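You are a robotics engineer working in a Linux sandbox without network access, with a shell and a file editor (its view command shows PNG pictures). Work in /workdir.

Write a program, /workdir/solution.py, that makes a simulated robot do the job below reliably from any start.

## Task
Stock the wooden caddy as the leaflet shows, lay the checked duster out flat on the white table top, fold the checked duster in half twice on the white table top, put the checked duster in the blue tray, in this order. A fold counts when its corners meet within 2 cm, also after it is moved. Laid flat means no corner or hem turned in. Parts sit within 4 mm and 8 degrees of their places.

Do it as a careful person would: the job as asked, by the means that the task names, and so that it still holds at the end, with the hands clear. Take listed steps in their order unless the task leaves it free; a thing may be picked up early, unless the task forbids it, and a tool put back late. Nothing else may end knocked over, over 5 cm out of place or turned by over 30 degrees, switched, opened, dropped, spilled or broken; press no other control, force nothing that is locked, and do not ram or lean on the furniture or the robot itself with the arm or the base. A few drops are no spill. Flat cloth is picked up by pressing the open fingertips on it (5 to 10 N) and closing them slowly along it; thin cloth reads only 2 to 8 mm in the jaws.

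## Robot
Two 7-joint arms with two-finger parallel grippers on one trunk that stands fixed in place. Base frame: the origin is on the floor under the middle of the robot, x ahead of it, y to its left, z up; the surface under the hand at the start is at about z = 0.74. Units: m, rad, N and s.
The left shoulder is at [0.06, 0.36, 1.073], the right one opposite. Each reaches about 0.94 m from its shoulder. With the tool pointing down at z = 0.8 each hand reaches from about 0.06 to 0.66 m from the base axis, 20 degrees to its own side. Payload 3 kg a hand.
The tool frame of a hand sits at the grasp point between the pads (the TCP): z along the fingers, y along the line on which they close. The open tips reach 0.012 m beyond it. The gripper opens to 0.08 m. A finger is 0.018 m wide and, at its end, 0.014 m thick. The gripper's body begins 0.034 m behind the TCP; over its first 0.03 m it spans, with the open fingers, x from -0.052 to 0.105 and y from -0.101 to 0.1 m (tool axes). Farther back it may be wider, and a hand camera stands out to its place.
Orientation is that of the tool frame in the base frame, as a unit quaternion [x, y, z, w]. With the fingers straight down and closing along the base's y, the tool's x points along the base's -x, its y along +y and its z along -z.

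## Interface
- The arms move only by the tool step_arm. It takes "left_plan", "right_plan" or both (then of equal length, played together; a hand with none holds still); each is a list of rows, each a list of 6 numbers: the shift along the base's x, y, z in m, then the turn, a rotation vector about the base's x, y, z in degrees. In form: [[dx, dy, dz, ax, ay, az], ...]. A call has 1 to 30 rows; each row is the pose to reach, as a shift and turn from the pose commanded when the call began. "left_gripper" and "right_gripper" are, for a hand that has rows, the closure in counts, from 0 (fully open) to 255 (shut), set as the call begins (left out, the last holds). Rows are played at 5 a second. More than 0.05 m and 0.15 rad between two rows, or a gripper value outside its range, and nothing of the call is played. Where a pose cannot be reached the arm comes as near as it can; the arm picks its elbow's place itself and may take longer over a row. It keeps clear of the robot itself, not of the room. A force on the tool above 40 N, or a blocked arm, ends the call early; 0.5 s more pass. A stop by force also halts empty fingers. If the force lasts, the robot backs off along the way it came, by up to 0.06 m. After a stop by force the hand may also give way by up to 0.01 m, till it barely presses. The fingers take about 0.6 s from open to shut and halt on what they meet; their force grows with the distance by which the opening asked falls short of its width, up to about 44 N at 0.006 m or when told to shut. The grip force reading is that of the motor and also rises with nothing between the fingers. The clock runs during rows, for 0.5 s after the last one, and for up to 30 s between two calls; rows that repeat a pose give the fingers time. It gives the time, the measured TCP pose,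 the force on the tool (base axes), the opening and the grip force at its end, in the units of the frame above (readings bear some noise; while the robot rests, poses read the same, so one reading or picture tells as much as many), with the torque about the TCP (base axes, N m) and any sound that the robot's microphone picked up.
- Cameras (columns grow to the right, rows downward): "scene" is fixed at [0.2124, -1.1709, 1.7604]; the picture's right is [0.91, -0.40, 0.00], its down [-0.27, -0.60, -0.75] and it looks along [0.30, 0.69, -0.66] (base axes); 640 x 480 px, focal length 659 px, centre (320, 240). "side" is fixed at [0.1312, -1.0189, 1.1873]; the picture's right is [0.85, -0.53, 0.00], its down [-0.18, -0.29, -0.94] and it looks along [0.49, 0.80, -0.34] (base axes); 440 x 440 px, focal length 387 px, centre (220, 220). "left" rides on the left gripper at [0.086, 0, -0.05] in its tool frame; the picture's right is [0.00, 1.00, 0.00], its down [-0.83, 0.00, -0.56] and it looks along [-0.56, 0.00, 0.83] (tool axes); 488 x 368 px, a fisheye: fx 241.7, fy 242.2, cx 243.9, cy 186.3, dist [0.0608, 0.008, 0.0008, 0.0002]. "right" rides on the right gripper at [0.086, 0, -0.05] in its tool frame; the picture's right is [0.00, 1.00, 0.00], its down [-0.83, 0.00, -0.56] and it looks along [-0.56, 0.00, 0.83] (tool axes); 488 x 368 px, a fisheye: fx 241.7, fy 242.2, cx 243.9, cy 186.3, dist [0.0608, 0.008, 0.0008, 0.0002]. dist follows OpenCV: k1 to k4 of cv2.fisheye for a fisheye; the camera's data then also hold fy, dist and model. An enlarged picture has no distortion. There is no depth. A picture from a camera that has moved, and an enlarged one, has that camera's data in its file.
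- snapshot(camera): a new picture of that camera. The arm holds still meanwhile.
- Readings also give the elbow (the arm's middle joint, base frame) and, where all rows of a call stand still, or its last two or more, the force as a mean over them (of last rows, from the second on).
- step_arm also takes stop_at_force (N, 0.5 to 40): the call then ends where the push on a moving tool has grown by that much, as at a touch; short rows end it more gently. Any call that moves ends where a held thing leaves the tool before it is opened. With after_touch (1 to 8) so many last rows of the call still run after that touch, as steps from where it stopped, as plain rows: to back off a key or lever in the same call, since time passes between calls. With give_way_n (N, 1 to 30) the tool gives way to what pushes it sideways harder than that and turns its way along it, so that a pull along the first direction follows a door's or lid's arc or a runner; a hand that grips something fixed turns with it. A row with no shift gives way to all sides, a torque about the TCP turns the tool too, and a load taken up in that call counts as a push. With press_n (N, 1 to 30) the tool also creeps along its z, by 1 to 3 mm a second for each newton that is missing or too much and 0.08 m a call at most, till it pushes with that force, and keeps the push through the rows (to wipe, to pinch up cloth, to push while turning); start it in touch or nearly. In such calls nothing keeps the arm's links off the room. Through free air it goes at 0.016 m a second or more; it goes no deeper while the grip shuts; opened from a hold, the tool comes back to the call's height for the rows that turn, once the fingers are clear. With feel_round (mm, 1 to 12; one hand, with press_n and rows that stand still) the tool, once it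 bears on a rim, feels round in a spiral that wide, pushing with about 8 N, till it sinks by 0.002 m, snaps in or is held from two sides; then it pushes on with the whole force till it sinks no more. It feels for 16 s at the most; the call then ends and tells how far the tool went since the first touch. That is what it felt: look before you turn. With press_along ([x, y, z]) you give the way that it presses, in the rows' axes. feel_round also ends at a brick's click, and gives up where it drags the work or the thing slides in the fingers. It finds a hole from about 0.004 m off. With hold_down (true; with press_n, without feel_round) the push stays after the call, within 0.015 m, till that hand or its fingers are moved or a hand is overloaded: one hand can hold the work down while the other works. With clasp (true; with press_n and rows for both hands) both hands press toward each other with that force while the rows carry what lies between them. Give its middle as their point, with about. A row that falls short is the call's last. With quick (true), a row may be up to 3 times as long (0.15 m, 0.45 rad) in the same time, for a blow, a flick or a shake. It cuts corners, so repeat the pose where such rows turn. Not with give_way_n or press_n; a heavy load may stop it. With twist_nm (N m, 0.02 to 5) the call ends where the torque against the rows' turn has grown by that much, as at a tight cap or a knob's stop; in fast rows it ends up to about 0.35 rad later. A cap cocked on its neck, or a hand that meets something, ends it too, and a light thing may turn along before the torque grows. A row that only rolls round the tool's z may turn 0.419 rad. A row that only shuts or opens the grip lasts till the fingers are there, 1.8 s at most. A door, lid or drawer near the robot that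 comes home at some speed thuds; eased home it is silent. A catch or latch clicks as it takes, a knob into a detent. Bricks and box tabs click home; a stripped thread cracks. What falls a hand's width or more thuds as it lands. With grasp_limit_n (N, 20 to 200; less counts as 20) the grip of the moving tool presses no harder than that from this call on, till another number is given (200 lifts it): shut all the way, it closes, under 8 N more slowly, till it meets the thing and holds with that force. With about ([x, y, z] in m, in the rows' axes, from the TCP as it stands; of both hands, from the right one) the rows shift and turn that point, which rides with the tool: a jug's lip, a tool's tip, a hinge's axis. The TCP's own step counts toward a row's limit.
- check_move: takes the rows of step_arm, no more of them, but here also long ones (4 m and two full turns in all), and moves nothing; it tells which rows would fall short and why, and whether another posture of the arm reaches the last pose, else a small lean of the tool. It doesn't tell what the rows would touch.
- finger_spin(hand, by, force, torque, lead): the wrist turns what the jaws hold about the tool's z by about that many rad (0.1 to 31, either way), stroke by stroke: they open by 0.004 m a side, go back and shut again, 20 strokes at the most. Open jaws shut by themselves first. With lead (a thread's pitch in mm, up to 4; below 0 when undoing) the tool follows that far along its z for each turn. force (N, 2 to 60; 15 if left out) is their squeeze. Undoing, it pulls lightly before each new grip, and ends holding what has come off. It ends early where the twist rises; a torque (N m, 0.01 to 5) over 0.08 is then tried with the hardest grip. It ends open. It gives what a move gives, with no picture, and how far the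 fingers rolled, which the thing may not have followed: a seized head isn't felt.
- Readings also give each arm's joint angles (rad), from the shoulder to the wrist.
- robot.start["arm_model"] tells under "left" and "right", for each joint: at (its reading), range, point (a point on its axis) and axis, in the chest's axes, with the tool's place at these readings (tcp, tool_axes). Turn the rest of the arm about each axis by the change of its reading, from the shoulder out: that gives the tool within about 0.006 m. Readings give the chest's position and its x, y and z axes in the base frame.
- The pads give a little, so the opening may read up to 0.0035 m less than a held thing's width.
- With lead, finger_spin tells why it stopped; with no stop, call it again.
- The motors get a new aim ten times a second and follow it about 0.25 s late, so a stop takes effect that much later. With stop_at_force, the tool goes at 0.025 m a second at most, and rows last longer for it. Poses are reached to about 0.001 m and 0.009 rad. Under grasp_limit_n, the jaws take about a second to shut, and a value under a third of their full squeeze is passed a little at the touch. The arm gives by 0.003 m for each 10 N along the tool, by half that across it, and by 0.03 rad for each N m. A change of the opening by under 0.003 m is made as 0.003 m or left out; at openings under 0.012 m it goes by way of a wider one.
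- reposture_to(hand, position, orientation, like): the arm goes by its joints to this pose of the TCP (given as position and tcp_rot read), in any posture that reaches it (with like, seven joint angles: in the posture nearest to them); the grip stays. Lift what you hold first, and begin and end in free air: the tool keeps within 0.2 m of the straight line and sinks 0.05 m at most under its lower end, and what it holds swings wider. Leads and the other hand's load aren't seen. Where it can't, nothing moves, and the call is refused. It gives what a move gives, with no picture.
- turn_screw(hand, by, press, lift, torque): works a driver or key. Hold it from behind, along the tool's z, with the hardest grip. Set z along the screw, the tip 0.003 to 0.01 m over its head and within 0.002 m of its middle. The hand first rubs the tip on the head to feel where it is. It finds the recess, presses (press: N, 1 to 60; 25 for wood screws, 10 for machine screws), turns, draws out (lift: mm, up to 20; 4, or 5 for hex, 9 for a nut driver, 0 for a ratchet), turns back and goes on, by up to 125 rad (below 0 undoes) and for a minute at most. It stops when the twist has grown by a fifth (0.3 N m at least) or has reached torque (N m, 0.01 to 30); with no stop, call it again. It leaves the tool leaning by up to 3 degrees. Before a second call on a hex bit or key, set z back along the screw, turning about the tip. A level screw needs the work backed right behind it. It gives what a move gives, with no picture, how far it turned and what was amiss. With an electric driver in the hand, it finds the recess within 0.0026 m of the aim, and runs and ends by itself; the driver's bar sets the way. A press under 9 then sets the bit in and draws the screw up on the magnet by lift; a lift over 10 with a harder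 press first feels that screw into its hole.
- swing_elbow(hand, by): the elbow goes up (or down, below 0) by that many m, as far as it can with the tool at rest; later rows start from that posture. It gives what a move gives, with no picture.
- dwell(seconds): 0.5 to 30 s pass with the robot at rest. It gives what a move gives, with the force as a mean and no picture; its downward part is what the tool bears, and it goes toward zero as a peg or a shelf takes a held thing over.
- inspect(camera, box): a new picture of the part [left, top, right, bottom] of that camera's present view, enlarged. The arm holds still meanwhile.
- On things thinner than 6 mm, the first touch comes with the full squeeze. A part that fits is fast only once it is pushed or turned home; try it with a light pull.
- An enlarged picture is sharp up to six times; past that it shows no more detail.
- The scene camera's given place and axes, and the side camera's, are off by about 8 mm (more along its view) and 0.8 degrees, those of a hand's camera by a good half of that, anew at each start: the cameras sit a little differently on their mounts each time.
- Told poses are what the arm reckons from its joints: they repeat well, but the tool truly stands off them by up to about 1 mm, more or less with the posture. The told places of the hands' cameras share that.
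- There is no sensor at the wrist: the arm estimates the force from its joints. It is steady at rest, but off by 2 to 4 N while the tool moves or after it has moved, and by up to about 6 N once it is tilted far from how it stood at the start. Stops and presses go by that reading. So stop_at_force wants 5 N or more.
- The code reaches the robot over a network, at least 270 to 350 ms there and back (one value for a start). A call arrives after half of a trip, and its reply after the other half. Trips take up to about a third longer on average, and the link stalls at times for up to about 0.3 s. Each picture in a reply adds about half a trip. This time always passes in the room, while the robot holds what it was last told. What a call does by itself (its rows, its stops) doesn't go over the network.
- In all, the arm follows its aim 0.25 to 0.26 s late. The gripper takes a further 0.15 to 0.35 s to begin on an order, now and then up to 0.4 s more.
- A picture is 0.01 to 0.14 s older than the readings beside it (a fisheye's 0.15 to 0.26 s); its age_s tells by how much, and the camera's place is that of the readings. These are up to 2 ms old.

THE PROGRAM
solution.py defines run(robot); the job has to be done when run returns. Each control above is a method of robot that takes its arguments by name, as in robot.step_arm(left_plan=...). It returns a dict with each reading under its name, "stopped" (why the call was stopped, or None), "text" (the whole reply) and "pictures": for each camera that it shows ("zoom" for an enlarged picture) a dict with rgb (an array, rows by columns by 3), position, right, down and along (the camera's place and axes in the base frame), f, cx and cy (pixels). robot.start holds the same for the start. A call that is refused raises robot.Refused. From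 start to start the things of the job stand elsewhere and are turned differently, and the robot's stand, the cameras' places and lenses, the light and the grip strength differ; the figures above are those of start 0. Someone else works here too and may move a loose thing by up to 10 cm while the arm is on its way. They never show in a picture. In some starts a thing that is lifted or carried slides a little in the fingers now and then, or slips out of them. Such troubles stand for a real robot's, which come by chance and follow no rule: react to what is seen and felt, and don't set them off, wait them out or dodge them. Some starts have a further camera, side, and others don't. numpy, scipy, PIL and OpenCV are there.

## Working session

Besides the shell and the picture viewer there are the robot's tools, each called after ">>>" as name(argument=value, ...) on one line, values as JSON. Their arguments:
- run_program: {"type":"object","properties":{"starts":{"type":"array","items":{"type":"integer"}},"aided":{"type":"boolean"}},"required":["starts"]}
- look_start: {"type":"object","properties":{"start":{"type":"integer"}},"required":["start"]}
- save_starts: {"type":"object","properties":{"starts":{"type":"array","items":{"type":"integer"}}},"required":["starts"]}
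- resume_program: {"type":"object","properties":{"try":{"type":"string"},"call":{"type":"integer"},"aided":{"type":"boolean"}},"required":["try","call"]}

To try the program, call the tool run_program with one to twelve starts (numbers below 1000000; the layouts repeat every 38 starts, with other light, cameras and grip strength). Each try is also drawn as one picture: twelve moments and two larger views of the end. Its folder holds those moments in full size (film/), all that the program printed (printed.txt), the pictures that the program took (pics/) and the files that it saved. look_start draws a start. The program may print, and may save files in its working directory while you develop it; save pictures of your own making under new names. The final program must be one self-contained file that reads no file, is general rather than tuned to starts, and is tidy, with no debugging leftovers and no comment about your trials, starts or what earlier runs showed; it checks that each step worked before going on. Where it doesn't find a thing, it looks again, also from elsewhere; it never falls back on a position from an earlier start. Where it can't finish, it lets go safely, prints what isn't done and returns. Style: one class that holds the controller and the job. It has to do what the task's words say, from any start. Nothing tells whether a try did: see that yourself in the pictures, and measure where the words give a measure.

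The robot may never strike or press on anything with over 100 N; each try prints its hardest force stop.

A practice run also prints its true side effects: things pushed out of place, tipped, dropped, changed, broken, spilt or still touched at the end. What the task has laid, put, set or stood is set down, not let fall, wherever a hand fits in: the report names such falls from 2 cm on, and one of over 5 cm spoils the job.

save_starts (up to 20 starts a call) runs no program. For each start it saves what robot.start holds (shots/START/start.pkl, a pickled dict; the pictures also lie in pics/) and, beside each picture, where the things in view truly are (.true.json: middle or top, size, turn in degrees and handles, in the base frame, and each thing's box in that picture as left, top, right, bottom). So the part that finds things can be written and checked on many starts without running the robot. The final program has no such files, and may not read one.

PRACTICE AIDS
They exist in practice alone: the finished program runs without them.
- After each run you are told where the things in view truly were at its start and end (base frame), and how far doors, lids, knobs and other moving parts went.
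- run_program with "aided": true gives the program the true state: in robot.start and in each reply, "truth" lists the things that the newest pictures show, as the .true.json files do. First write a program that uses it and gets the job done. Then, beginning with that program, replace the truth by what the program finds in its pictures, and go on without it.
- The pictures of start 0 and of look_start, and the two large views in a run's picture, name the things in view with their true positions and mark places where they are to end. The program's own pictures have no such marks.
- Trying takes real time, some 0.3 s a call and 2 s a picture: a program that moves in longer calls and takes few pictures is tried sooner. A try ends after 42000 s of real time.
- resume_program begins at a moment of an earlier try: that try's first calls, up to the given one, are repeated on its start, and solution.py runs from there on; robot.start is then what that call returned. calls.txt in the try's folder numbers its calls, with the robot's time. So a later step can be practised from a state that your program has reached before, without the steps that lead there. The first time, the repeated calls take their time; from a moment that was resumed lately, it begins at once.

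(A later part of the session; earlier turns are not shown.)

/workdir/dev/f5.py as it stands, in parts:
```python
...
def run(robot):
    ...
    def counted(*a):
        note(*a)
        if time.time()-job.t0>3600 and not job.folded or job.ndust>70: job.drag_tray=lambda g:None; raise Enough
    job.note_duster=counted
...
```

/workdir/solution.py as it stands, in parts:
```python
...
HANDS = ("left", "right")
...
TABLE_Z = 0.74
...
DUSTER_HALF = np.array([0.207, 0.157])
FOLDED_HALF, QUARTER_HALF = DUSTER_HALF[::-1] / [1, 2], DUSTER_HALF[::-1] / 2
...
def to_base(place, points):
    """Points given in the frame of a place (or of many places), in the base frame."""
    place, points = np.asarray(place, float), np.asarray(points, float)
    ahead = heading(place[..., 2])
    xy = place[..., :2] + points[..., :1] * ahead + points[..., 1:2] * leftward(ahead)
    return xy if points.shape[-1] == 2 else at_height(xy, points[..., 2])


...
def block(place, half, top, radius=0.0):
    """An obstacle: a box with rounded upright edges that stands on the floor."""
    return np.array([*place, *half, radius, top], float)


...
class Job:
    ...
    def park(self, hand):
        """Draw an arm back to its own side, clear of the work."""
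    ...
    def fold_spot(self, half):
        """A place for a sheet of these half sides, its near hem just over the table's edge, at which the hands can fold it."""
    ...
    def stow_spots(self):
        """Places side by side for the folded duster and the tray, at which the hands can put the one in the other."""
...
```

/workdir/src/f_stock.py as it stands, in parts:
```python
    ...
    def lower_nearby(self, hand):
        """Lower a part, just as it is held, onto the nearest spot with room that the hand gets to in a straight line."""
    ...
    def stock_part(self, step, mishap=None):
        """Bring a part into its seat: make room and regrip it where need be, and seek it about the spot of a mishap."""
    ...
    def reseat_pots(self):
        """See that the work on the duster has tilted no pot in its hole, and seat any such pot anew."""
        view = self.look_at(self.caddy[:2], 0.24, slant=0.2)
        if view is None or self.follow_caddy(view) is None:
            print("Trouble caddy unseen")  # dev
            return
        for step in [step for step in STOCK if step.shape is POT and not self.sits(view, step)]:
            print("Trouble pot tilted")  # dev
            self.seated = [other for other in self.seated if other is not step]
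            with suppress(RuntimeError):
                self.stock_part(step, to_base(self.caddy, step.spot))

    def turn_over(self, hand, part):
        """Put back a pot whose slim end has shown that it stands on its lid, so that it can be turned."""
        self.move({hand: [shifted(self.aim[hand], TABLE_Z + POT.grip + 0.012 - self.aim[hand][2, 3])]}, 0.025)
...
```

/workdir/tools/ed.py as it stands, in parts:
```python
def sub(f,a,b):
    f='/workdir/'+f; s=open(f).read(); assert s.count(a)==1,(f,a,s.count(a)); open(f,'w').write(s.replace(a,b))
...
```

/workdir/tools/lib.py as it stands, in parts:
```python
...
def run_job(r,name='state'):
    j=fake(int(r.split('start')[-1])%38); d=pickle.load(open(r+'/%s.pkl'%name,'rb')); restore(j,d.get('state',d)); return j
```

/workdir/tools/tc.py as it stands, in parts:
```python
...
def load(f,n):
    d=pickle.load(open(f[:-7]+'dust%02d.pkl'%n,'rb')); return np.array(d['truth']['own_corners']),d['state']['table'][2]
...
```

```bash
cd /workdir; grep -v "snap\|insp" runs/119_start267/log.txt | cut -c1-150
```

```text
#1 753.2/2 repo  r n0 p[0.3318, -0.5459, 1.04] f[-0.5, 0.8, 0.0] w0.0203 dq 0.01 
#2 757.2/4 repo  l n0 p[0.7713, 0.2352, 0.91] f[-1.6, 0.9, -0.5] w0.0203 dq 0.04 
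  sits [-1.2032 -0.5555] 0.925 1.0
  sits [-0.0843  0.6197] 0.825 1.0
  sits [7.5674 2.9588] 0.675 1.0
Trouble pot tilted
#4 759.6/6 repo  l n0 p[0.7604, 0.1356, 0.9708] f[-0.1, 0.9, 1.0] w0.0203 dq 0.03 
  stray spot [0.7687 0.1441 0.768 ] 0.2830539500892514
#6 762.3/8 repo  l n0 p[0.7807, 0.1472, 0.8886] f[-2.6, 1.1, 0.4] w0.0203 dq 0.01 
#9 766.3/11 repo  l n0 p[0.7191, 0.2086, 0.923] f[-0.9, 2.0, 0.5] w0.0203 dq 0.01 
#12 771.9/15 repo  l n0 p[0.7308, 0.0722, 0.9228] f[-0.3, 0.6, 1.0] w0.0203 dq 0.01 
  STRAY TRUTH [([0.757, 0.143, 0.773], 13)]
  stray [0.7571 0.1431 0.7715] [0.1234 0.1234 0.9847] [0.7831 0.7825 0.7819 0.7803]
  plan left blue plan_standing 17.188733853924724 0.036
#15 776.1/20 repo  l n0 p[0.7578, 0.1439, 0.874] f[0.1, 2.1, 0.3] w0.0203 dq 0.01 
#17 778.5/22 step  l n3 p[0.7586, 0.1446, 0.8117] f[-1.0, -0.6, 0.9] w0.0473  
#18 780.7/23 step  l n7 p[0.7583, 0.1446, 0.7815] f[-2.0, 0.1, 0.7] w0.0473  stop_at_force 
#19 782.9/29 step  l n1 p[0.7582, 0.1447, 0.7813] f[-2.0, 0.2, 0.7] w0.035  
#20 784.8/33 step  l n5 p[0.7579, 0.1452, 0.8739] f[-0.4, 0.8, 0.6] w0.035  
#21 787.6/35 repo  l n0 p[0.6045, -0.0211, 0.8717] f[-0.3, 0.1, 0.1] w0.035 dq 0.00 
#22 790.0/37 step  l n4 p[0.6044, -0.0216, 0.7859] f[0.5, -0.2, 1.2] w0.035  
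  MOVED blue terminal pot [0.604, -0.021, 0.777] [0.604, -0.022, 0.765] -78.0 -78.0 tilt 3
#23 791.7/39 step  l n4 p[0.6045, -0.022, 0.774] f[-0.8, 0.3, 3.9] w0.035  stop_at_force 
#24 793.7/43 step  l n1 p[0.6043, -0.0221, 0.7741] f[0.2, 0.1, -0.2] w0.0473  
#25 795.4/43 step  l n4 p[0.6039, -0.0213, 0.88] f[-0.6, 0.6, -0.6] w0.0473  
  plan left blue plan_seating 0.0 0.036
#26 797.2/45 repo  l n0 p[0.604, -0.0214, 0.8795] f[0.0, 1.6, -0.2] w0.0473 dq 0.00 
#28 799.4/47 step  l n3 p[0.6012, -0.0228, 0.8119] f[0.3, 2.6, 1.4] w0.0473  
#29 801.6/48 step  l n7 p[0.6013, -0.0225, 0.7809] f[-0.2, 1.0, 1.0] w0.0473  stop_at_force 
#30 803.8/50 step  l n1 p[0.6014, -0.0225, 0.7813] f[-0.2, 0.9, 0.9] w0.0357  
#31 805.6/51 step  l n5 p[0.6012, -0.0225, 0.8784] f[-0.2, 0.1, -1.4] w0.0357  
#32 810.0/55 repo  l n0 p[0.7532, 0.1422, 0.8793] f[0.4, 0.6, 1.2] w0.0357 dq 0.02 
  held [ 0.7728 -0.2498] 0.57 [-0.7232 -0.2934  0.9266] [ 1.6048 -2.3571] 0.74
#34 812.6/58 step  l n6 p[0.7521, 0.1419, 0.8036] f[0.5, 0.9, 0.3] w0.0357  
  MOVED blue terminal pot [0.752, 0.141, 0.787] [0.753, 0.141, 0.771] 172.0 172.0 tilt 0
#35 814.2/60 step  l n4 p[0.7527, 0.1413, 0.7876] f[0.2, 1.1, 1.2] w0.0357  stop_at_force 
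  left [-0.2159 -1.0281  0.3006] 0.0
#36 815.5/61 step  l n1 p[0.7527, 0.1413, 0.7877] f[0.1, 1.1, 1.8] w0.0465  
#37 817.2/62 step  l n4 p[0.7523, 0.1426, 0.8797] f[0.7, 0.2, 0.4] w0.0465  
  sits [-0.435   0.3462] 0.525 1.0
  TRUTH [([0.753, 0.141, 0.77], 0)]
#40 820.4/65 repo  l n0 p[0.7711, 0.235, 0.9107] f[-0.2, 1.4, 1.9] w0.0465 dq 0.01 
  sits [-1.2023 -0.3678] 0.95 1.0
  sits [0.2205 0.8322] 0.95 1.0
  sits [-0.6316 -0.3252] 0.725 1.0
#42 825.0/68 repo  l n0 p[0.3748, 0.4578, 1.0402] f[0.7, 0.9, 0.6] w0.0465 dq 0.01 
```

```bash
cd /workdir; grep -n "def stands" -A4 src/b_geometry.py; grep -n "def grips_of" -A22 src/b_geometry.py | cut -d- -f2-;  grep -n "def block(" -A6 src/b_geometry.py | cut -d- -f2-
```

```text
450:def stands(part):
451-    """Whether a part stands upright on the table."""
452-    return bool(part.axis[2] > 0.99 and part.spot[2] < TABLE_Z + 0.002)
453-
454-
460:def grips_of(part):
    """Tool poses, in a part's own frame, that hold it by its side, each with its cost."""
    shape, grips = part.shape, []
    if stands(part):
        for lean in (0.0, 0.25, -0.25, 0.38, 0.5, -0.5, 0.62, -0.62, 0.75):
            grips.append((2 * abs(lean), tool_pose([0, 0, shape.grip], 0.0, (lean, 0.0))))
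        for lean in np.outer([0.32, 0.44, 0.56, 0.69, 0.8, 0.87], [1, -1]).ravel():
            grips.append((2 + 2 * abs(lean), tool_pose([-0.006 * lean, 0, shape.grip + 0.002], 0.0, (lean, 0.0))))
        return grips
    for lean in np.outer([0.0, 0.3, 0.6, 0.7, 0.8, 1.57, 2.35, 2.45, 2.55], [1, -1]).ravel()[1:]:
        along = shape.height / 2 + 0.6 * np.cos(lean) * (shape.grip - shape.height / 2)
        grips.append((abs(abs(lean) - np.arccos(np.clip(part.axis[2], -1, 1))), tool_pose([0, 0, along], 0.0, (lean, 0.0))))
    return grips


def makeshift_grips(shape):
    """Grips, as grips_of gives them, that will do to move a lying part: slanted, askew or by its ends."""
    above = tool_pose([-0.006, 0, shape.height / 2], 0.0, (np.pi / 2, 0.0))
    return [(3 + 3 * abs(np.sin(2 * skew)) + abs(lean),
             above @ rigid(Rotation.from_euler("ZY", [skew, lean]).as_matrix(), (0, 0, 0)))
            for skew, lean in grid(np.radians(np.arange(0, 360, 22.5)), [0.0, 0.3, 0.55, -0.45])]


124:def block(place, half, top, radius=0.0):
    """An obstacle: a box with rounded upright edges that stands on the floor."""
    return np.array([*place, *half, radius, top], float)


def side_gap(obstacle, points):
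    """The level distance of points from an obstacle, below zero inside it."""
```

```bash
cd /workdir; python3 - <<'E'
exec(open('tools/ed.py').read())
sub('src/f_stock.py','''            self.seated = [other for other in self.seated if other is not step]
            with suppress(RuntimeError):
                self.stock_part(step, to_base(self.caddy, step.spot))
''','''            self.seated = [other for other in self.seated if other is not step]
            self.heap = [block([*self.duster, self.table[2]], DUSTER_HALF[[0, 0]], TABLE_Z + 0.005)]
            with suppress(RuntimeError):
                self.stock_part(step, to_base(self.caddy, step.spot))
            self.heap = []
''')
E
sed -i 's/>3600 and/>4200 and/' dev/f5.py; tools/build.sh dev/hook.py dev/f5.py; python3 -c "import ast;ast.parse(open('solution.py').read())"; cd tools; python3 - <<'E'
from lib import *
j=run_job('../runs/118_start281','dust19')
for h in HANDS: j.park(h)
print(j.stow_spots(), j.fold_spot(FOLDED_HALF))
j.load['left']=np.zeros((1,4)); j.lower_nearby('left'); print(j.aim['left'][:3,3])
E
```

```text
(array([ 0.5139,  0.0113, -0.0499]), array([ 0.5913, -0.2429, -0.0499])) [ 0.5913 -0.0727 -0.0499]
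[0.6059 0.5111 0.754 ]
```

>>> run_program(starts=[277,283,284,285,286,287,288,289,290,291,292,293], aided=true)

```text
start 277: the program ran to its end; ended at 1441 s after 636 calls; force stops 0; side effects: none; picture: runs/120_start277/film.png
truly, at the start (base frame, m): wooden caddy middle [0.779, 0.224, 0.78], turned -102.0 degrees; white sleeving spool middle [0.577, 0.057, 0.762], turned -6.0 degrees; red sleeving spool middle [0.61, 0.481, 0.762], turned -44.0 degrees; yellow sleeving spool middle [0.674, 0.006, 0.762], turned -72.0 degrees; green sleeving spool middle [0.654, 0.227, 0.762], turned 42.0 degrees; blue terminal pot middle [0.67, 0.367, 0.764], turned -173.0 degrees; red terminal pot middle [0.55, -0.035, 0.764], turned -30.0 degrees; yellow terminal pot middle [0.952, 0.383, 0.764], turned -26.0 degrees; amber tape roll middle [0.566, 0.387, 0.749], turned -111.0 degrees; amber tape roll middle [0.719, 0.479, 0.749], turned 133.0 degrees; amber tape roll middle [0.838, 0.441, 0.749], turned -42.0 degrees; checked duster middle [0.679, -0.175, 0.759], its own corners [[0.597, -0.076, 0.741], [0.677, -0.158, 0.741], [0.773, -0.209, 0.741], [0.633, -0.199, 0.756]], 21% lying open; white table top top [0.756, -0.18, 0.74], turned -101.0 degrees; tray top [0.546, -0.57, 0.744], turned -112.0 degrees
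truly, at the end (base frame, m): wooden caddy middle [0.781, 0.223, 0.78], turned -103.0 degrees; white sleeving spool middle [0.836, 0.306, 0.78], turned 14.0 degrees; red sleeving spool middle [0.823, 0.245, 0.78], turned -13.0 degrees; yellow sleeving spool middle [0.809, 0.184, 0.78], turned -82.0 degrees; green sleeving spool middle [0.797, 0.124, 0.78], turned 22.0 degrees; blue terminal pot middle [0.774, 0.319, 0.77], turned 86.0 degrees; red terminal pot middle [0.762, 0.265, 0.77], turned 30.0 degrees; yellow terminal pot middle [0.75, 0.21, 0.77], turned -115.0 degrees; amber tape roll middle [0.73, 0.144, 0.767], turned -131.0 degrees; amber tape roll middle [0.729, 0.142, 0.786], turned 17.0 degrees; amber tape roll middle [0.73, 0.144, 0.805], turned -71.0 degrees; checked duster middle [0.551, -0.571, 0.748], its own corners [[0.448, -0.637, 0.746], [0.441, -0.627, 0.749], [0.446, -0.636, 0.753], [0.449, -0.639, 0.745]], 26% lying open; white table top top [0.756, -0.18, 0.74], turned -101.0 degrees; tray top [0.552, -0.565, 0.744], turned -112.0 degrees; blue tray middle [0.552, -0.565, 0.757], turned -112.0 degrees

start 283: the program ran to its end; ended at 2390 s after 1011 calls; force stops 0; side effects: none; picture: runs/120_start283/film.png
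truly, at the start (base frame, m): wooden caddy middle [0.697, 0.322, 0.78], turned -75.0 degrees; white sleeving spool middle [0.536, 0.16, 0.762], turned -108.0 degrees; red sleeving spool middle [0.419, 0.481, 0.762], turned -75.0 degrees; yellow sleeving spool middle [0.538, 0.421, 0.762], turned 108.0 degrees; green sleeving spool middle [0.484, 0.279, 0.762], turned 148.0 degrees; blue terminal pot middle [0.582, 0.065, 0.764], turned -82.0 degrees; red terminal pot middle [0.541, 0.518, 0.764], turned 95.0 degrees; yellow terminal pot middle [0.739, 0.512, 0.764], turned 54.0 degrees; amber tape roll middle [0.446, 0.154, 0.749], turned 91.0 degrees; amber tape roll middle [0.379, 0.239, 0.749], turned -118.0 degrees; amber tape roll middle [0.635, 0.513, 0.749], turned -126.0 degrees; checked duster middle [0.59, -0.043, 0.768], its own corners [[0.465, -0.028, 0.741], [0.558, -0.05, 0.741], [0.713, -0.076, 0.742], [0.533, -0.078, 0.761]], 16% lying open; white table top top [0.746, -0.03, 0.74], turned -85.0 degrees; tray top [0.726, -0.383, 0.744], turned -104.0 degrees; blue tray middle [0.726, -0.383, 0.757], turned -104.0 degrees
truly, at the end (base frame, m): wooden caddy middle [0.699, 0.321, 0.78], turned -76.0 degrees; white sleeving spool middle [0.711, 0.421, 0.78], turned -79.0 degrees; red sleeving spool middle [0.725, 0.36, 0.78], turned -85.0 degrees; yellow sleeving spool middle [0.741, 0.3, 0.78], turned 158.0 degrees; green sleeving spool middle [0.755, 0.24, 0.78], turned 148.0 degrees; blue terminal pot middle [0.649, 0.405, 0.77], turned 178.0 degrees; red terminal pot middle [0.662, 0.351, 0.77], turned 85.0 degrees; yellow terminal pot middle [0.676, 0.296, 0.77], turned 174.0 degrees; amber tape roll middle [0.688, 0.228, 0.767], turned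 111.0 degrees; amber tape roll middle [0.689, 0.228, 0.786], turned -108.0 degrees; amber tape roll middle [0.69, 0.229, 0.805], turned -156.0 degrees; checked duster middle [0.553, -0.103, 0.736], its own corners [[0.41, -0.273, 0.684], [0.367, 0.025, 0.687], [0.738, 0.075, 0.741], [0.759, -0.23, 0.751]], 86% lying open; white table top top [0.746, -0.03, 0.74], turned -85.0 degrees; tray top [0.648, -0.579, 0.744], turned -85.0 degrees

start 284: the program ran to its end; ended at 2369 s after 1023 calls; force stops 0; side effects: none; picture: runs/120_start284/film.png
truly, at the start (base frame, m): wooden caddy middle [0.582, 0.304, 0.78], turned 89.0 degrees; white sleeving spool middle [0.368, 0.628, 0.762], turned -47.0 degrees; red sleeving spool middle [0.334, 0.444, 0.762], turned -61.0 degrees; yellow sleeving spool middle [0.372, 0.305, 0.762], turned -100.0 degrees; green sleeving spool middle [0.465, 0.138, 0.762], turned -118.0 degrees; blue terminal pot middle [0.375, 0.108, 0.764], turned 85.0 degrees; red terminal pot middle [0.437, 0.559, 0.764], turned 45.0 degrees; yellow terminal pot middle [0.535, 0.51, 0.764], turned -145.0 degrees; amber tape roll middle [0.338, 0.54, 0.749], turned -116.0 degrees; amber tape roll middle [0.446, 0.431, 0.749], turned 103.0 degrees; amber tape roll middle [0.562, 0.613, 0.749], turned -94.0 degrees; checked duster middle [0.598, 0.062, 0.766], its own corners [[0.503, 0.1, 0.747], [0.591, 0.065, 0.741], [0.72, 0.07, 0.741], [0.574, -0.033, 0.742]], 19% lying open; white table top top [0.669, 0.032, 0.74], turned -86.0 degrees; tray top [0.629, -0.36, 0.744], turned -100.0 degrees
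truly, at the end (base frame, m): wooden caddy middle [0.584, 0.303, 0.78], turned 88.0 degrees; white sleeving spool middle [0.545, 0.211, 0.78], turned -89.0 degrees; red sleeving spool middle [0.548, 0.273, 0.78], turned -72.0 degrees; yellow sleeving spool middle [0.55, 0.334, 0.78], turned -71.0 degrees; green sleeving spool middle [0.55, 0.397, 0.78], turned -79.0 degrees; blue terminal pot middle [0.607, 0.209, 0.77], turned 76.0 degrees; red terminal pot middle [0.61, 0.264, 0.77], turned -86.0 degrees; yellow terminal pot middle [0.612, 0.32, 0.77], turned 64.0 degrees; amber tape roll middle [0.619, 0.388, 0.786], turned -136.0 degrees; amber tape roll middle [0.619, 0.389, 0.767], turned 94.0 degrees; amber tape roll middle [0.619, 0.388, 0.805], turned -85.0 degrees; checked duster middle [0.743, -0.246, 0.753], its own corners [[0.669, -0.165, 0.742], [0.678, -0.16, 0.743], [0.652, -0.155, 0.741], [0.711, -0.161, 0.741]], 21% lying open; white table top top [0.669, 0.032, 0.74], turned -86.0 degrees; tray top [0.554, -0.517, 0.744], turned -86.0 degrees

start 285: the program ran to its end; ended at 1196 s after 517 calls; force stops 0; side effects: none; picture: runs/120_start285/film.png
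truly, at the start (base frame, m): wooden caddy middle [0.649, 0.294, 0.78], turned -70.0 degrees; white sleeving spool middle [0.325, 0.57, 0.762], turned -113.0 degrees; red sleeving spool middle [0.481, 0.516, 0.762], turned -131.0 degrees; yellow sleeving spool middle [0.523, 0.145, 0.762], turned 12.0 degrees; green sleeving spool middle [0.37, 0.363, 0.762], turned -136.0 degrees; blue terminal pot middle [0.622, 0.49, 0.764], turned -106.0 degrees; red terminal pot middle [0.503, 0.038, 0.764], turned 35.0 degrees; yellow terminal pot middle [0.709, 0.566, 0.764], turned -168.0 degrees; amber tape roll middle [0.399, 0.476, 0.749], turned -63.0 degrees; amber tape roll middle [0.483, 0.401, 0.749], turned 34.0 degrees; amber tape roll middle [0.58, 0.612, 0.749], turned 24.0 degrees; checked duster middle [0.697, 0.031, 0.766], its own corners [[0.566, 0.029, 0.752], [0.695, 0.033, 0.741], [0.796, 0.018, 0.741], [0.636, -0.039, 0.746]], 17% lying open; white table top top [0.752, 0.035, 0.74], turned -78.0 degrees; tray top [0.757, -0.388, 0.744], turned -60.0 degrees
truly, at the end (base frame, m): wooden caddy middle [0.649, 0.294, 0.78], turned -70.0 degrees; white sleeving spool middle [0.651, 0.394, 0.78], turned -2.0 degrees; red sleeving spool middle [0.673, 0.335, 0.78], turned -149.0 degrees; yellow sleeving spool middle [0.694, 0.277, 0.78], turned 92.0 degrees; green sleeving spool middle [0.715, 0.219, 0.78], turned -136.0 degrees; blue terminal pot middle [0.592, 0.372, 0.77], turned -126.0 degrees; red terminal pot middle [0.611, 0.32, 0.77], turned 45.0 degrees; yellow terminal pot middle [0.63, 0.266, 0.77], turned 122.0 degrees; amber tape roll middle [0.65, 0.201, 0.786], turned -173.0 degrees; amber tape roll middle [0.65, 0.201, 0.767], turned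 24.0 degrees; amber tape roll middle [0.65, 0.199, 0.805], turned -16.0 degrees; checked duster middle [0.764, -0.391, 0.748], its own corners [[0.746, -0.515, 0.745], [0.762, -0.514, 0.75], [0.752, -0.517, 0.748], [0.742, -0.511, 0.748]], 27% lying open; white table top top [0.752, 0.035, 0.74], turned -78.0 degrees; tray top [0.76, -0.391, 0.744], turned -60.0 degrees

start 286: the program ran to its end; ended at 615 s after 315 calls; force stops 0; side effects: sk spool white on the floor; picture: runs/120_start286/film.png
truly, at the start (base frame, m): wooden caddy middle [0.609, 0.328, 0.78], turned -82.0 degrees; white sleeving spool middle [0.353, 0.588, 0.762], turned -102.0 degrees; red sleeving spool middle [0.316, 0.334, 0.762], turned -40.0 degrees; yellow sleeving spool middle [0.381, 0.405, 0.762], turned -83.0 degrees; green sleeving spool middle [0.478, 0.266, 0.762], turned -59.0 degrees; blue terminal pot middle [0.569, 0.145, 0.764], turned -135.0 degrees; red terminal pot middle [0.498, 0.508, 0.764], turned 35.0 degrees; yellow terminal pot middle [0.647, 0.573, 0.764], turned 140.0 degrees; amber tape roll middle [0.466, 0.42, 0.749], turned -86.0 degrees; amber tape roll middle [0.396, 0.147, 0.749], turned 26.0 degrees; amber tape roll middle [0.486, 0.582, 0.749], turned 87.0 degrees; checked duster middle [0.544, -0.08, 0.766], its own corners [[0.456, -0.014, 0.741], [0.537, -0.074, 0.741], [0.644, -0.141, 0.743], [0.486, -0.14, 0.745]], 19% lying open; white table top top [0.669, -0.027, 0.74], turned -87.0 degrees; tray top [0.543, -0.353, 0.744], turned -76.0 degrees
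truly, at the end (base frame, m): wooden caddy middle [0.609, 0.328, 0.78], turned -82.0 degrees; white sleeving spool middle [0.365, -0.111, 0.021], turned 20.0 degrees; red sleeving spool middle [0.64, 0.364, 0.78], turned 21.0 degrees; yellow sleeving spool middle [0.649, 0.302, 0.78], turned -79.0 degrees; green sleeving spool middle [0.657, 0.241, 0.78], turned -59.0 degrees; blue terminal pot middle [0.569, 0.145, 0.764], turned -135.0 degrees; red terminal pot middle [0.498, 0.508, 0.764], turned 35.0 degrees; yellow terminal pot middle [0.647, 0.573, 0.764], turned 140.0 degrees; amber tape roll middle [0.466, 0.42, 0.749], turned -86.0 degrees; amber tape roll middle [0.396, 0.147, 0.749], turned 26.0 degrees; amber tape roll middle [0.486, 0.582, 0.749], turned 87.0 degrees; checked duster middle [0.544, -0.08, 0.766], its own corners [[0.456, -0.014, 0.741], [0.537, -0.074, 0.741], [0.644, -0.141, 0.743], [0.486, -0.14, 0.745]], 19% lying open; white table top top [0.669, -0.027, 0.74], turned -87.0 degrees; tray top [0.543, -0.353, 0.744], turned -76.0 degrees; blue tray middle [0.543, -0.353, 0.757], turned -76.0 degrees

start 287: the program ran to its end; ended at 1705 s after 713 calls; force stops 0; side effects: none; picture: runs/120_start287/film.png
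truly, at the start (base frame, m): wooden caddy middle [0.695, 0.33, 0.78], turned 84.0 degrees; white sleeving spool middle [0.477, 0.39, 0.762], turned -118.0 degrees; red sleeving spool middle [0.714, 0.501, 0.762], turned -87.0 degrees; yellow sleeving spool middle [0.486, 0.148, 0.762], turned 51.0 degrees; green sleeving spool middle [0.605, 0.6, 0.762], turned -114.0 degrees; blue terminal pot middle [0.511, 0.268, 0.764], turned -28.0 degrees; red terminal pot middle [0.576, 0.328, 0.764], turned -178.0 degrees; yellow terminal pot middle [0.684, 0.598, 0.764], turned 148.0 degrees; amber tape roll middle [0.505, 0.606, 0.749], turned 68.0 degrees; amber tape roll middle [0.576, 0.474, 0.749], turned -96.0 degrees; amber tape roll middle [0.489, 0.483, 0.749], turned -113.0 degrees; checked duster middle [0.625, -0.117, 0.766], its own corners [[0.573, -0.009, 0.746], [0.63, -0.099, 0.741], [0.699, -0.173, 0.741], [0.544, -0.129, 0.741]], 18% lying open; white table top top [0.744, -0.028, 0.74], turned -93.0 degrees; tray top [0.694, -0.379, 0.744], turned -115.0 degrees; blue tray middle [0.694, -0.379, 0.757], turned -115.0 degrees
truly, at the end (base frame, m): wooden caddy middle [0.695, 0.331, 0.78], turned 84.0 degrees; white sleeving spool middle [0.65, 0.243, 0.78], turned -137.0 degrees; red sleeving spool middle [0.657, 0.304, 0.78], turned -107.0 degrees; yellow sleeving spool middle [0.663, 0.366, 0.78], turned 81.0 degrees; green sleeving spool middle [0.669, 0.428, 0.78], turned -143.0 degrees; blue terminal pot middle [0.715, 0.236, 0.77], turned -118.0 degrees; red terminal pot middle [0.72, 0.292, 0.77], turned 173.0 degrees; yellow terminal pot middle [0.725, 0.348, 0.77], turned 168.0 degrees; amber tape roll middle [0.736, 0.416, 0.805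], turned 38.0 degrees; amber tape roll middle [0.735, 0.417, 0.767], turned -106.0 degrees; amber tape roll middle [0.736, 0.416, 0.786], turned -123.0 degrees; checked duster middle [0.701, -0.386, 0.748], its own corners [[0.593, -0.444, 0.747], [0.588, -0.442, 0.749], [0.593, -0.441, 0.755], [0.592, -0.445, 0.745]], 26% lying open; white table top top [0.744, -0.028, 0.74], turned -93.0 degrees; tray top [0.698, -0.381, 0.744], turned -114.0 degrees

start 288: the program ran to its end; ended at 1129 s after 502 calls; force stops 0; side effects: none; picture: runs/120_start288/film.png
truly, at the start (base frame, m): wooden caddy middle [0.819, 0.299, 0.78], turned -91.0 degrees; white sleeving spool middle [0.533, 0.357, 0.762], turned 161.0 degrees; red sleeving spool middle [0.636, 0.471, 0.762], turned -45.0 degrees; yellow sleeving spool middle [0.513, 0.031, 0.762], turned -21.0 degrees; green sleeving spool middle [0.647, 0.308, 0.762], turned 133.0 degrees; blue terminal pot middle [0.626, 0.239, 0.764], turned -56.0 degrees; red terminal pot middle [0.558, 0.283, 0.764], turned -86.0 degrees; yellow terminal pot middle [0.549, 0.558, 0.764], turned -88.0 degrees; amber tape roll middle [0.534, 0.458, 0.749], turned -122.0 degrees; amber tape roll middle [0.716, 0.55, 0.749], turned -1.0 degrees; amber tape roll middle [0.843, 0.496, 0.749], turned -134.0 degrees; checked duster middle [0.755, -0.139, 0.759], its own corners [[0.58, -0.146, 0.741], [0.741, -0.104, 0.741], [0.847, -0.116, 0.741], [0.726, -0.223, 0.749]], 27% lying open; white table top top [0.768, -0.101, 0.74], turned -96.0 degrees; tray top [0.613, -0.493, 0.744], turned -78.0 degrees
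truly, at the end (base frame, m): wooden caddy middle [0.822, 0.294, 0.78], turned -96.0 degrees; red sleeving spool middle [0.86, 0.321, 0.78], turned -39.0 degrees; yellow sleeving spool middle [0.853, 0.26, 0.78], turned -25.0 degrees; green sleeving spool middle [0.847, 0.199, 0.78], turned 128.0 degrees; blue terminal pot middle [0.803, 0.389, 0.77], turned 154.0 degrees; red terminal pot middle [0.797, 0.334, 0.77], turned 174.0 degrees; yellow terminal pot middle [0.792, 0.277, 0.77], turned 163.0 degrees; amber tape roll middle [0.782, 0.208, 0.805], turned -31.0 degrees; amber tape roll middle [0.781, 0.209, 0.786], turned -153.0 degrees; checked duster middle [0.614, -0.489, 0.748], its own corners [[0.549, -0.596, 0.747], [0.553, -0.597, 0.746], [0.558, -0.599, 0.745], [0.557, -0.591, 0.759]], 26% lying open; white table top top [0.768, -0.101, 0.74], turned -96.0 degrees; tray top [0.613, -0.489, 0.744], turned -79.0 degrees; blue tray middle [0.613, -0.489, 0.757], turned -79.0 degrees

start 289: the program ran to its end; ended at 1427 s after 603 calls; force stops 0; side effects: none; picture: runs/120_start289/film.png
truly, at the start (base frame, m): wooden caddy middle [0.681, 0.187, 0.78], turned 78.0 degrees; white sleeving spool middle [0.525, -0.052, 0.762], turned 163.0 degrees; red sleeving spool middle [0.483, 0.314, 0.762], turned 28.0 degrees; yellow sleeving spool middle [0.409, 0.045, 0.762], turned 73.0 degrees; green sleeving spool middle [0.527, 0.501, 0.762], turned 160.0 degrees; blue terminal pot middle [0.427, 0.181, 0.764], turned -21.0 degrees; red terminal pot middle [0.532, 0.025, 0.764], turned 123.0 degrees; yellow terminal pot middle [0.603, 0.436, 0.764], turned 53.0 degrees; amber tape roll middle [0.436, 0.447, 0.749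], turned -86.0 degrees; amber tape roll middle [0.729, 0.46, 0.749], turned 176.0 degrees; amber tape roll middle [0.404, 0.358, 0.749], turned 58.0 degrees; checked duster middle [0.612, -0.214, 0.765], its own corners [[0.499, -0.144, 0.745], [0.589, -0.208, 0.741], [0.748, -0.229, 0.742], [0.554, -0.255, 0.747]], 17% lying open; white table top top [0.641, -0.15, 0.74], turned -97.0 degrees; tray top [0.452, -0.569, 0.744], turned -72.0 degrees
truly, at the end (base frame, m): wooden caddy middle [0.683, 0.185, 0.78], turned 75.0 degrees; white sleeving spool middle [0.625, 0.103, 0.78], turned -180.0 degrees; red sleeving spool middle [0.641, 0.163, 0.78], turned 14.0 degrees; yellow sleeving spool middle [0.656, 0.223, 0.78], turned 100.0 degrees; green sleeving spool middle [0.672, 0.283, 0.78], turned 116.0 degrees; blue terminal pot middle [0.686, 0.087, 0.77], turned -12.0 degrees; red terminal pot middle [0.7, 0.141, 0.77], turned 133.0 degrees; yellow terminal pot middle [0.715, 0.195, 0.77], turned -100.0 degrees; amber tape roll middle [0.736, 0.261, 0.786], turned -46.0 degrees; amber tape roll middle [0.736, 0.26, 0.805], turned 156.0 degrees; amber tape roll middle [0.735, 0.262, 0.767], turned 49.0 degrees; checked duster middle [0.449, -0.567, 0.748], its own corners [[0.397, -0.68, 0.749], [0.403, -0.681, 0.752], [0.401, -0.683, 0.75], [0.396, -0.673, 0.749]], 26% lying open; white table top top [0.641, -0.15, 0.74], turned -97.0 degrees; tray top [0.451, -0.566, 0.744], turned -73.0 degrees; blue tray middle [0.451, -0.566, 0.757], turned -73.0 degrees

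start 290: the program ran to its end; ended at 1453 s after 623 calls; force stops 0; side effects: none; picture: runs/120_start290/film.png
truly, at the start (base frame, m): wooden caddy middle [0.745, 0.238, 0.78], turned -104.0 degrees; white sleeving spool middle [0.6, 0.47, 0.762], turned -107.0 degrees; red sleeving spool middle [0.593, 0.397, 0.762], turned 97.0 degrees; yellow sleeving spool middle [0.497, 0.114, 0.762], turned -103.0 degrees; green sleeving spool middle [0.46, 0.035, 0.762], turned 131.0 degrees; blue terminal pot middle [0.507, 0.504, 0.764], turned 47.0 degrees; red terminal pot middle [0.538, 0.04, 0.764], turned -47.0 degrees; yellow terminal pot middle [0.776, 0.442, 0.764], turned -95.0 degrees; amber tape roll middle [0.479, 0.389, 0.749], turned 1.0 degrees; amber tape roll middle [0.604, 0.292, 0.749], turned -124.0 degrees; amber tape roll middle [0.705, 0.432, 0.749], turned -95.0 degrees; checked duster middle [0.607, -0.167, 0.765], its own corners [[0.497, -0.13, 0.753], [0.585, -0.153, 0.741], [0.707, -0.253, 0.742], [0.524, -0.167, 0.749]], 22% lying open; white table top top [0.66, -0.17, 0.74], turned -101.0 degrees; tray top [0.58, -0.446, 0.744], turned -89.0 degrees; blue tray middle [0.58, -0.446, 0.757], turned -89.0 degrees
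truly, at the end (base frame, m): wooden caddy middle [0.741, 0.238, 0.78], turned -105.0 degrees; white sleeving spool middle [0.799, 0.318, 0.78], turned 128.0 degrees; red sleeving spool middle [0.782, 0.259, 0.78], turned 85.0 degrees; yellow sleeving spool middle [0.766, 0.2, 0.78], turned -14.0 degrees; green sleeving spool middle [0.751, 0.14, 0.78], turned 139.0 degrees; blue terminal pot middle [0.736, 0.335, 0.77], turned -104.0 degrees; red terminal pot middle [0.723, 0.281, 0.77], turned 50.0 degrees; yellow terminal pot middle [0.709, 0.227, 0.77], turned 151.0 degrees; amber tape roll middle [0.688, 0.162, 0.786], turned -9.0 degrees; amber tape roll middle [0.688, 0.162, 0.767], turned -124.0 degrees; amber tape roll middle [0.688, 0.16, 0.805], turned 165.0 degrees; checked duster middle [0.581, -0.444, 0.748], its own corners [[0.502, -0.542, 0.75], [0.504, -0.539, 0.745], [0.51, -0.545, 0.745], [0.507, -0.543, 0.753]], 26% lying open; white table top top [0.66, -0.17, 0.74], turned -101.0 degrees; tray top [0.58, -0.441, 0.744], turned -89.0 degrees; blue tray middle [0.58, -0.441, 0.757], turned -89.0 degrees

start 291: the program ran to its end; ended at 2476 s after 1029 calls; force stops 0; side effects: none; picture: runs/120_start291/film.png
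truly, at the start (base frame, m): wooden caddy middle [0.764, 0.286, 0.78], turned -102.0 degrees; white sleeving spool middle [0.666, 0.43, 0.762], turned -86.0 degrees; red sleeving spool middle [0.597, 0.498, 0.762], turned -122.0 degrees; yellow sleeving spool middle [0.583, -0.024, 0.762], turned -106.0 degrees; green sleeving spool middle [0.57, 0.089, 0.762], turned -25.0 degrees; blue terminal pot middle [0.86, 0.171, 0.764], turned 77.0 degrees; red terminal pot middle [0.51, 0.043, 0.764], turned -11.0 degrees; yellow terminal pot middle [0.536, 0.299, 0.764], turned 30.0 degrees; amber tape roll middle [0.57, 0.412, 0.749], turned -75.0 degrees; amber tape roll middle [0.627, 0.306, 0.749], turned -178.0 degrees; amber tape roll middle [0.801, 0.46, 0.749], turned 1.0 degrees; checked duster middle [0.567, -0.226, 0.768], its own corners [[0.545, -0.119, 0.745], [0.584, -0.207, 0.741], [0.616, -0.284, 0.744], [0.518, -0.203, 0.78]], 14% lying open; white table top top [0.705, -0.161, 0.74], turned -105.0 degrees; tray top [0.558, -0.495, 0.744], turned -134.0 degrees
truly, at the end (base frame, m): wooden caddy middle [0.765, 0.286, 0.78], turned -102.0 degrees; white sleeving spool middle [0.82, 0.368, 0.78], turned -97.0 degrees; red sleeving spool middle [0.807, 0.308, 0.78], turned -97.0 degrees; yellow sleeving spool middle [0.793, 0.248, 0.78], turned -67.0 degrees; green sleeving spool middle [0.779, 0.187, 0.78], turned 5.0 degrees; blue terminal pot middle [0.757, 0.383, 0.77], turned 15.0 degrees; red terminal pot middle [0.745, 0.328, 0.77], turned 29.0 degrees; yellow terminal pot middle [0.734, 0.274, 0.77], turned -50.0 degrees; amber tape roll middle [0.714, 0.205, 0.786], turned -164.0 degrees; amber tape roll middle [0.715, 0.206, 0.767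], turned -168.0 degrees; amber tape roll middle [0.716, 0.206, 0.805], turned -38.0 degrees; checked duster middle [0.542, 0.027, 0.754], its own corners [[0.542, 0.032, 0.741], [0.647, 0.063, 0.746], [0.573, 0.046, 0.744], [0.553, 0.036, 0.743]], 21% lying open; white table top top [0.705, -0.161, 0.74], turned -105.0 degrees; tray top [0.434, -0.65, 0.744], turned -104.0 degrees

start 292: the program ran to its end; ended at 1205 s after 536 calls; force stops 0; side effects: none; picture: runs/120_start292/film.png
truly, at the start (base frame, m): wooden caddy middle [0.782, 0.559, 0.78], turned -95.0 degrees; white sleeving spool middle [0.588, 0.732, 0.762], turned 26.0 degrees; red sleeving spool middle [0.668, 0.803, 0.762], turned -114.0 degrees; yellow sleeving spool middle [0.482, 0.417, 0.762], turned 78.0 degrees; green sleeving spool middle [0.528, 0.502, 0.762], turned 34.0 degrees; blue terminal pot middle [0.717, 0.329, 0.764], turned -19.0 degrees; red terminal pot middle [0.627, 0.43, 0.764], turned -148.0 degrees; yellow terminal pot middle [0.796, 0.754, 0.764], turned 120.0 degrees; amber tape roll middle [0.679, 0.724, 0.749], turned 13.0 degrees; amber tape roll middle [0.645, 0.518, 0.749], turned -144.0 degrees; amber tape roll middle [0.51, 0.61, 0.749], turned 90.0 degrees; checked duster middle [0.609, 0.156, 0.765], its own corners [[0.53, 0.277, 0.744], [0.603, 0.167, 0.741], [0.688, 0.049, 0.741], [0.545, 0.156, 0.773]], 17% lying open; white table top top [0.718, 0.175, 0.74], turned -97.0 degrees; tray top [0.595, -0.086, 0.744], turned -105.0 degrees; blue tray middle [0.595, -0.086, 0.757], turned -105.0 degrees
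truly, at the end (base frame, m): wooden caddy middle [0.784, 0.558, 0.78], turned -99.0 degrees; white sleeving spool middle [0.834, 0.643, 0.78], turned -67.0 degrees; red sleeving spool middle [0.824, 0.582, 0.78], turned 113.0 degrees; yellow sleeving spool middle [0.814, 0.522, 0.78], turned 135.0 degrees; green sleeving spool middle [0.804, 0.461, 0.78], turned 20.0 degrees; blue terminal pot middle [0.772, 0.654, 0.77], turned -9.0 degrees; red terminal pot middle [0.762, 0.6, 0.77], turned -148.0 degrees; yellow terminal pot middle [0.753, 0.543, 0.77], turned 31.0 degrees; amber tape roll middle [0.739, 0.477, 0.805], turned -7.0 degrees; amber tape roll middle [0.738, 0.477, 0.767], turned -153.0 degrees; amber tape roll middle [0.739, 0.475, 0.786], turned 78.0 degrees; checked duster middle [0.599, -0.09, 0.748], its own corners [[0.499, -0.17, 0.752], [0.502, -0.165, 0.746], [0.507, -0.172, 0.745], [0.503, -0.168, 0.753]], 26% lying open; white table top top [0.718, 0.175, 0.74], turned -97.0 degrees; tray top [0.595, -0.089, 0.744], turned -104.0 degrees

start 293: the program ran to its end; ended at 2205 s after 889 calls; force stops 0; side effects: none; picture: runs/120_start293/film.png
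truly, at the start (base frame, m): wooden caddy middle [0.587, 0.651, 0.78], turned -92.0 degrees; white sleeving spool middle [0.384, 0.587, 0.762], turned -143.0 degrees; red sleeving spool middle [0.547, 0.883, 0.762], turned 137.0 degrees; yellow sleeving spool middle [0.56, 0.394, 0.762], turned -38.0 degrees; green sleeving spool middle [0.41, 0.507, 0.762], turned 175.0 degrees; blue terminal pot middle [0.469, 0.359, 0.764], turned -94.0 degrees; red terminal pot middle [0.333, 0.43, 0.764], turned 128.0 degrees; yellow terminal pot middle [0.637, 0.85, 0.764], turned 167.0 degrees; amber tape roll middle [0.351, 0.684, 0.749], turned 53.0 degrees; amber tape roll middle [0.439, 0.669, 0.749], turned -78.0 degrees; amber tape roll middle [0.373, 0.782, 0.749], turned -77.0 degrees; checked duster middle [0.618, 0.264, 0.769], its own corners [[0.507, 0.338, 0.745], [0.609, 0.275, 0.741], [0.702, 0.213, 0.741], [0.583, 0.271, 0.807]], 15% lying open; white table top top [0.713, 0.261, 0.74], turned -78.0 degrees; tray top [0.76, -0.068, 0.744], turned -99.0 degrees; blue tray middle [0.76, -0.068, 0.757], turned -99.0 degrees
truly, at the end (base frame, m): wooden caddy middle [0.588, 0.65, 0.78], turned -91.0 degrees; white sleeving spool middle [0.625, 0.743, 0.78], turned -152.0 degrees; red sleeving spool middle [0.624, 0.68, 0.78], turned 168.0 degrees; yellow sleeving spool middle [0.624, 0.618, 0.78], turned -48.0 degrees; green sleeving spool middle [0.622, 0.557, 0.78], turned 146.0 degrees; blue terminal pot middle [0.561, 0.744, 0.77], turned 107.0 degrees; red terminal pot middle [0.56, 0.687, 0.77], turned 128.0 degrees; yellow terminal pot middle [0.56, 0.631, 0.77], turned 157.0 degrees; amber tape roll middle [0.555, 0.561, 0.786], turned 43.0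 degrees; amber tape roll middle [0.556, 0.561, 0.767], turned -88.0 degrees; amber tape roll middle [0.556, 0.561, 0.805], turned -107.0 degrees; checked duster middle [0.595, 0.082, 0.741], its own corners [[0.766, 0.276, 0.741], [0.828, -0.031, 0.741], [0.429, -0.111, 0.749], [0.362, 0.194, 0.747]], 100% lying open; white table top top [0.713, 0.261, 0.74], turned -78.0 degrees; tray top [0.675, -0.298, 0.744], turned -78.0 degrees
```

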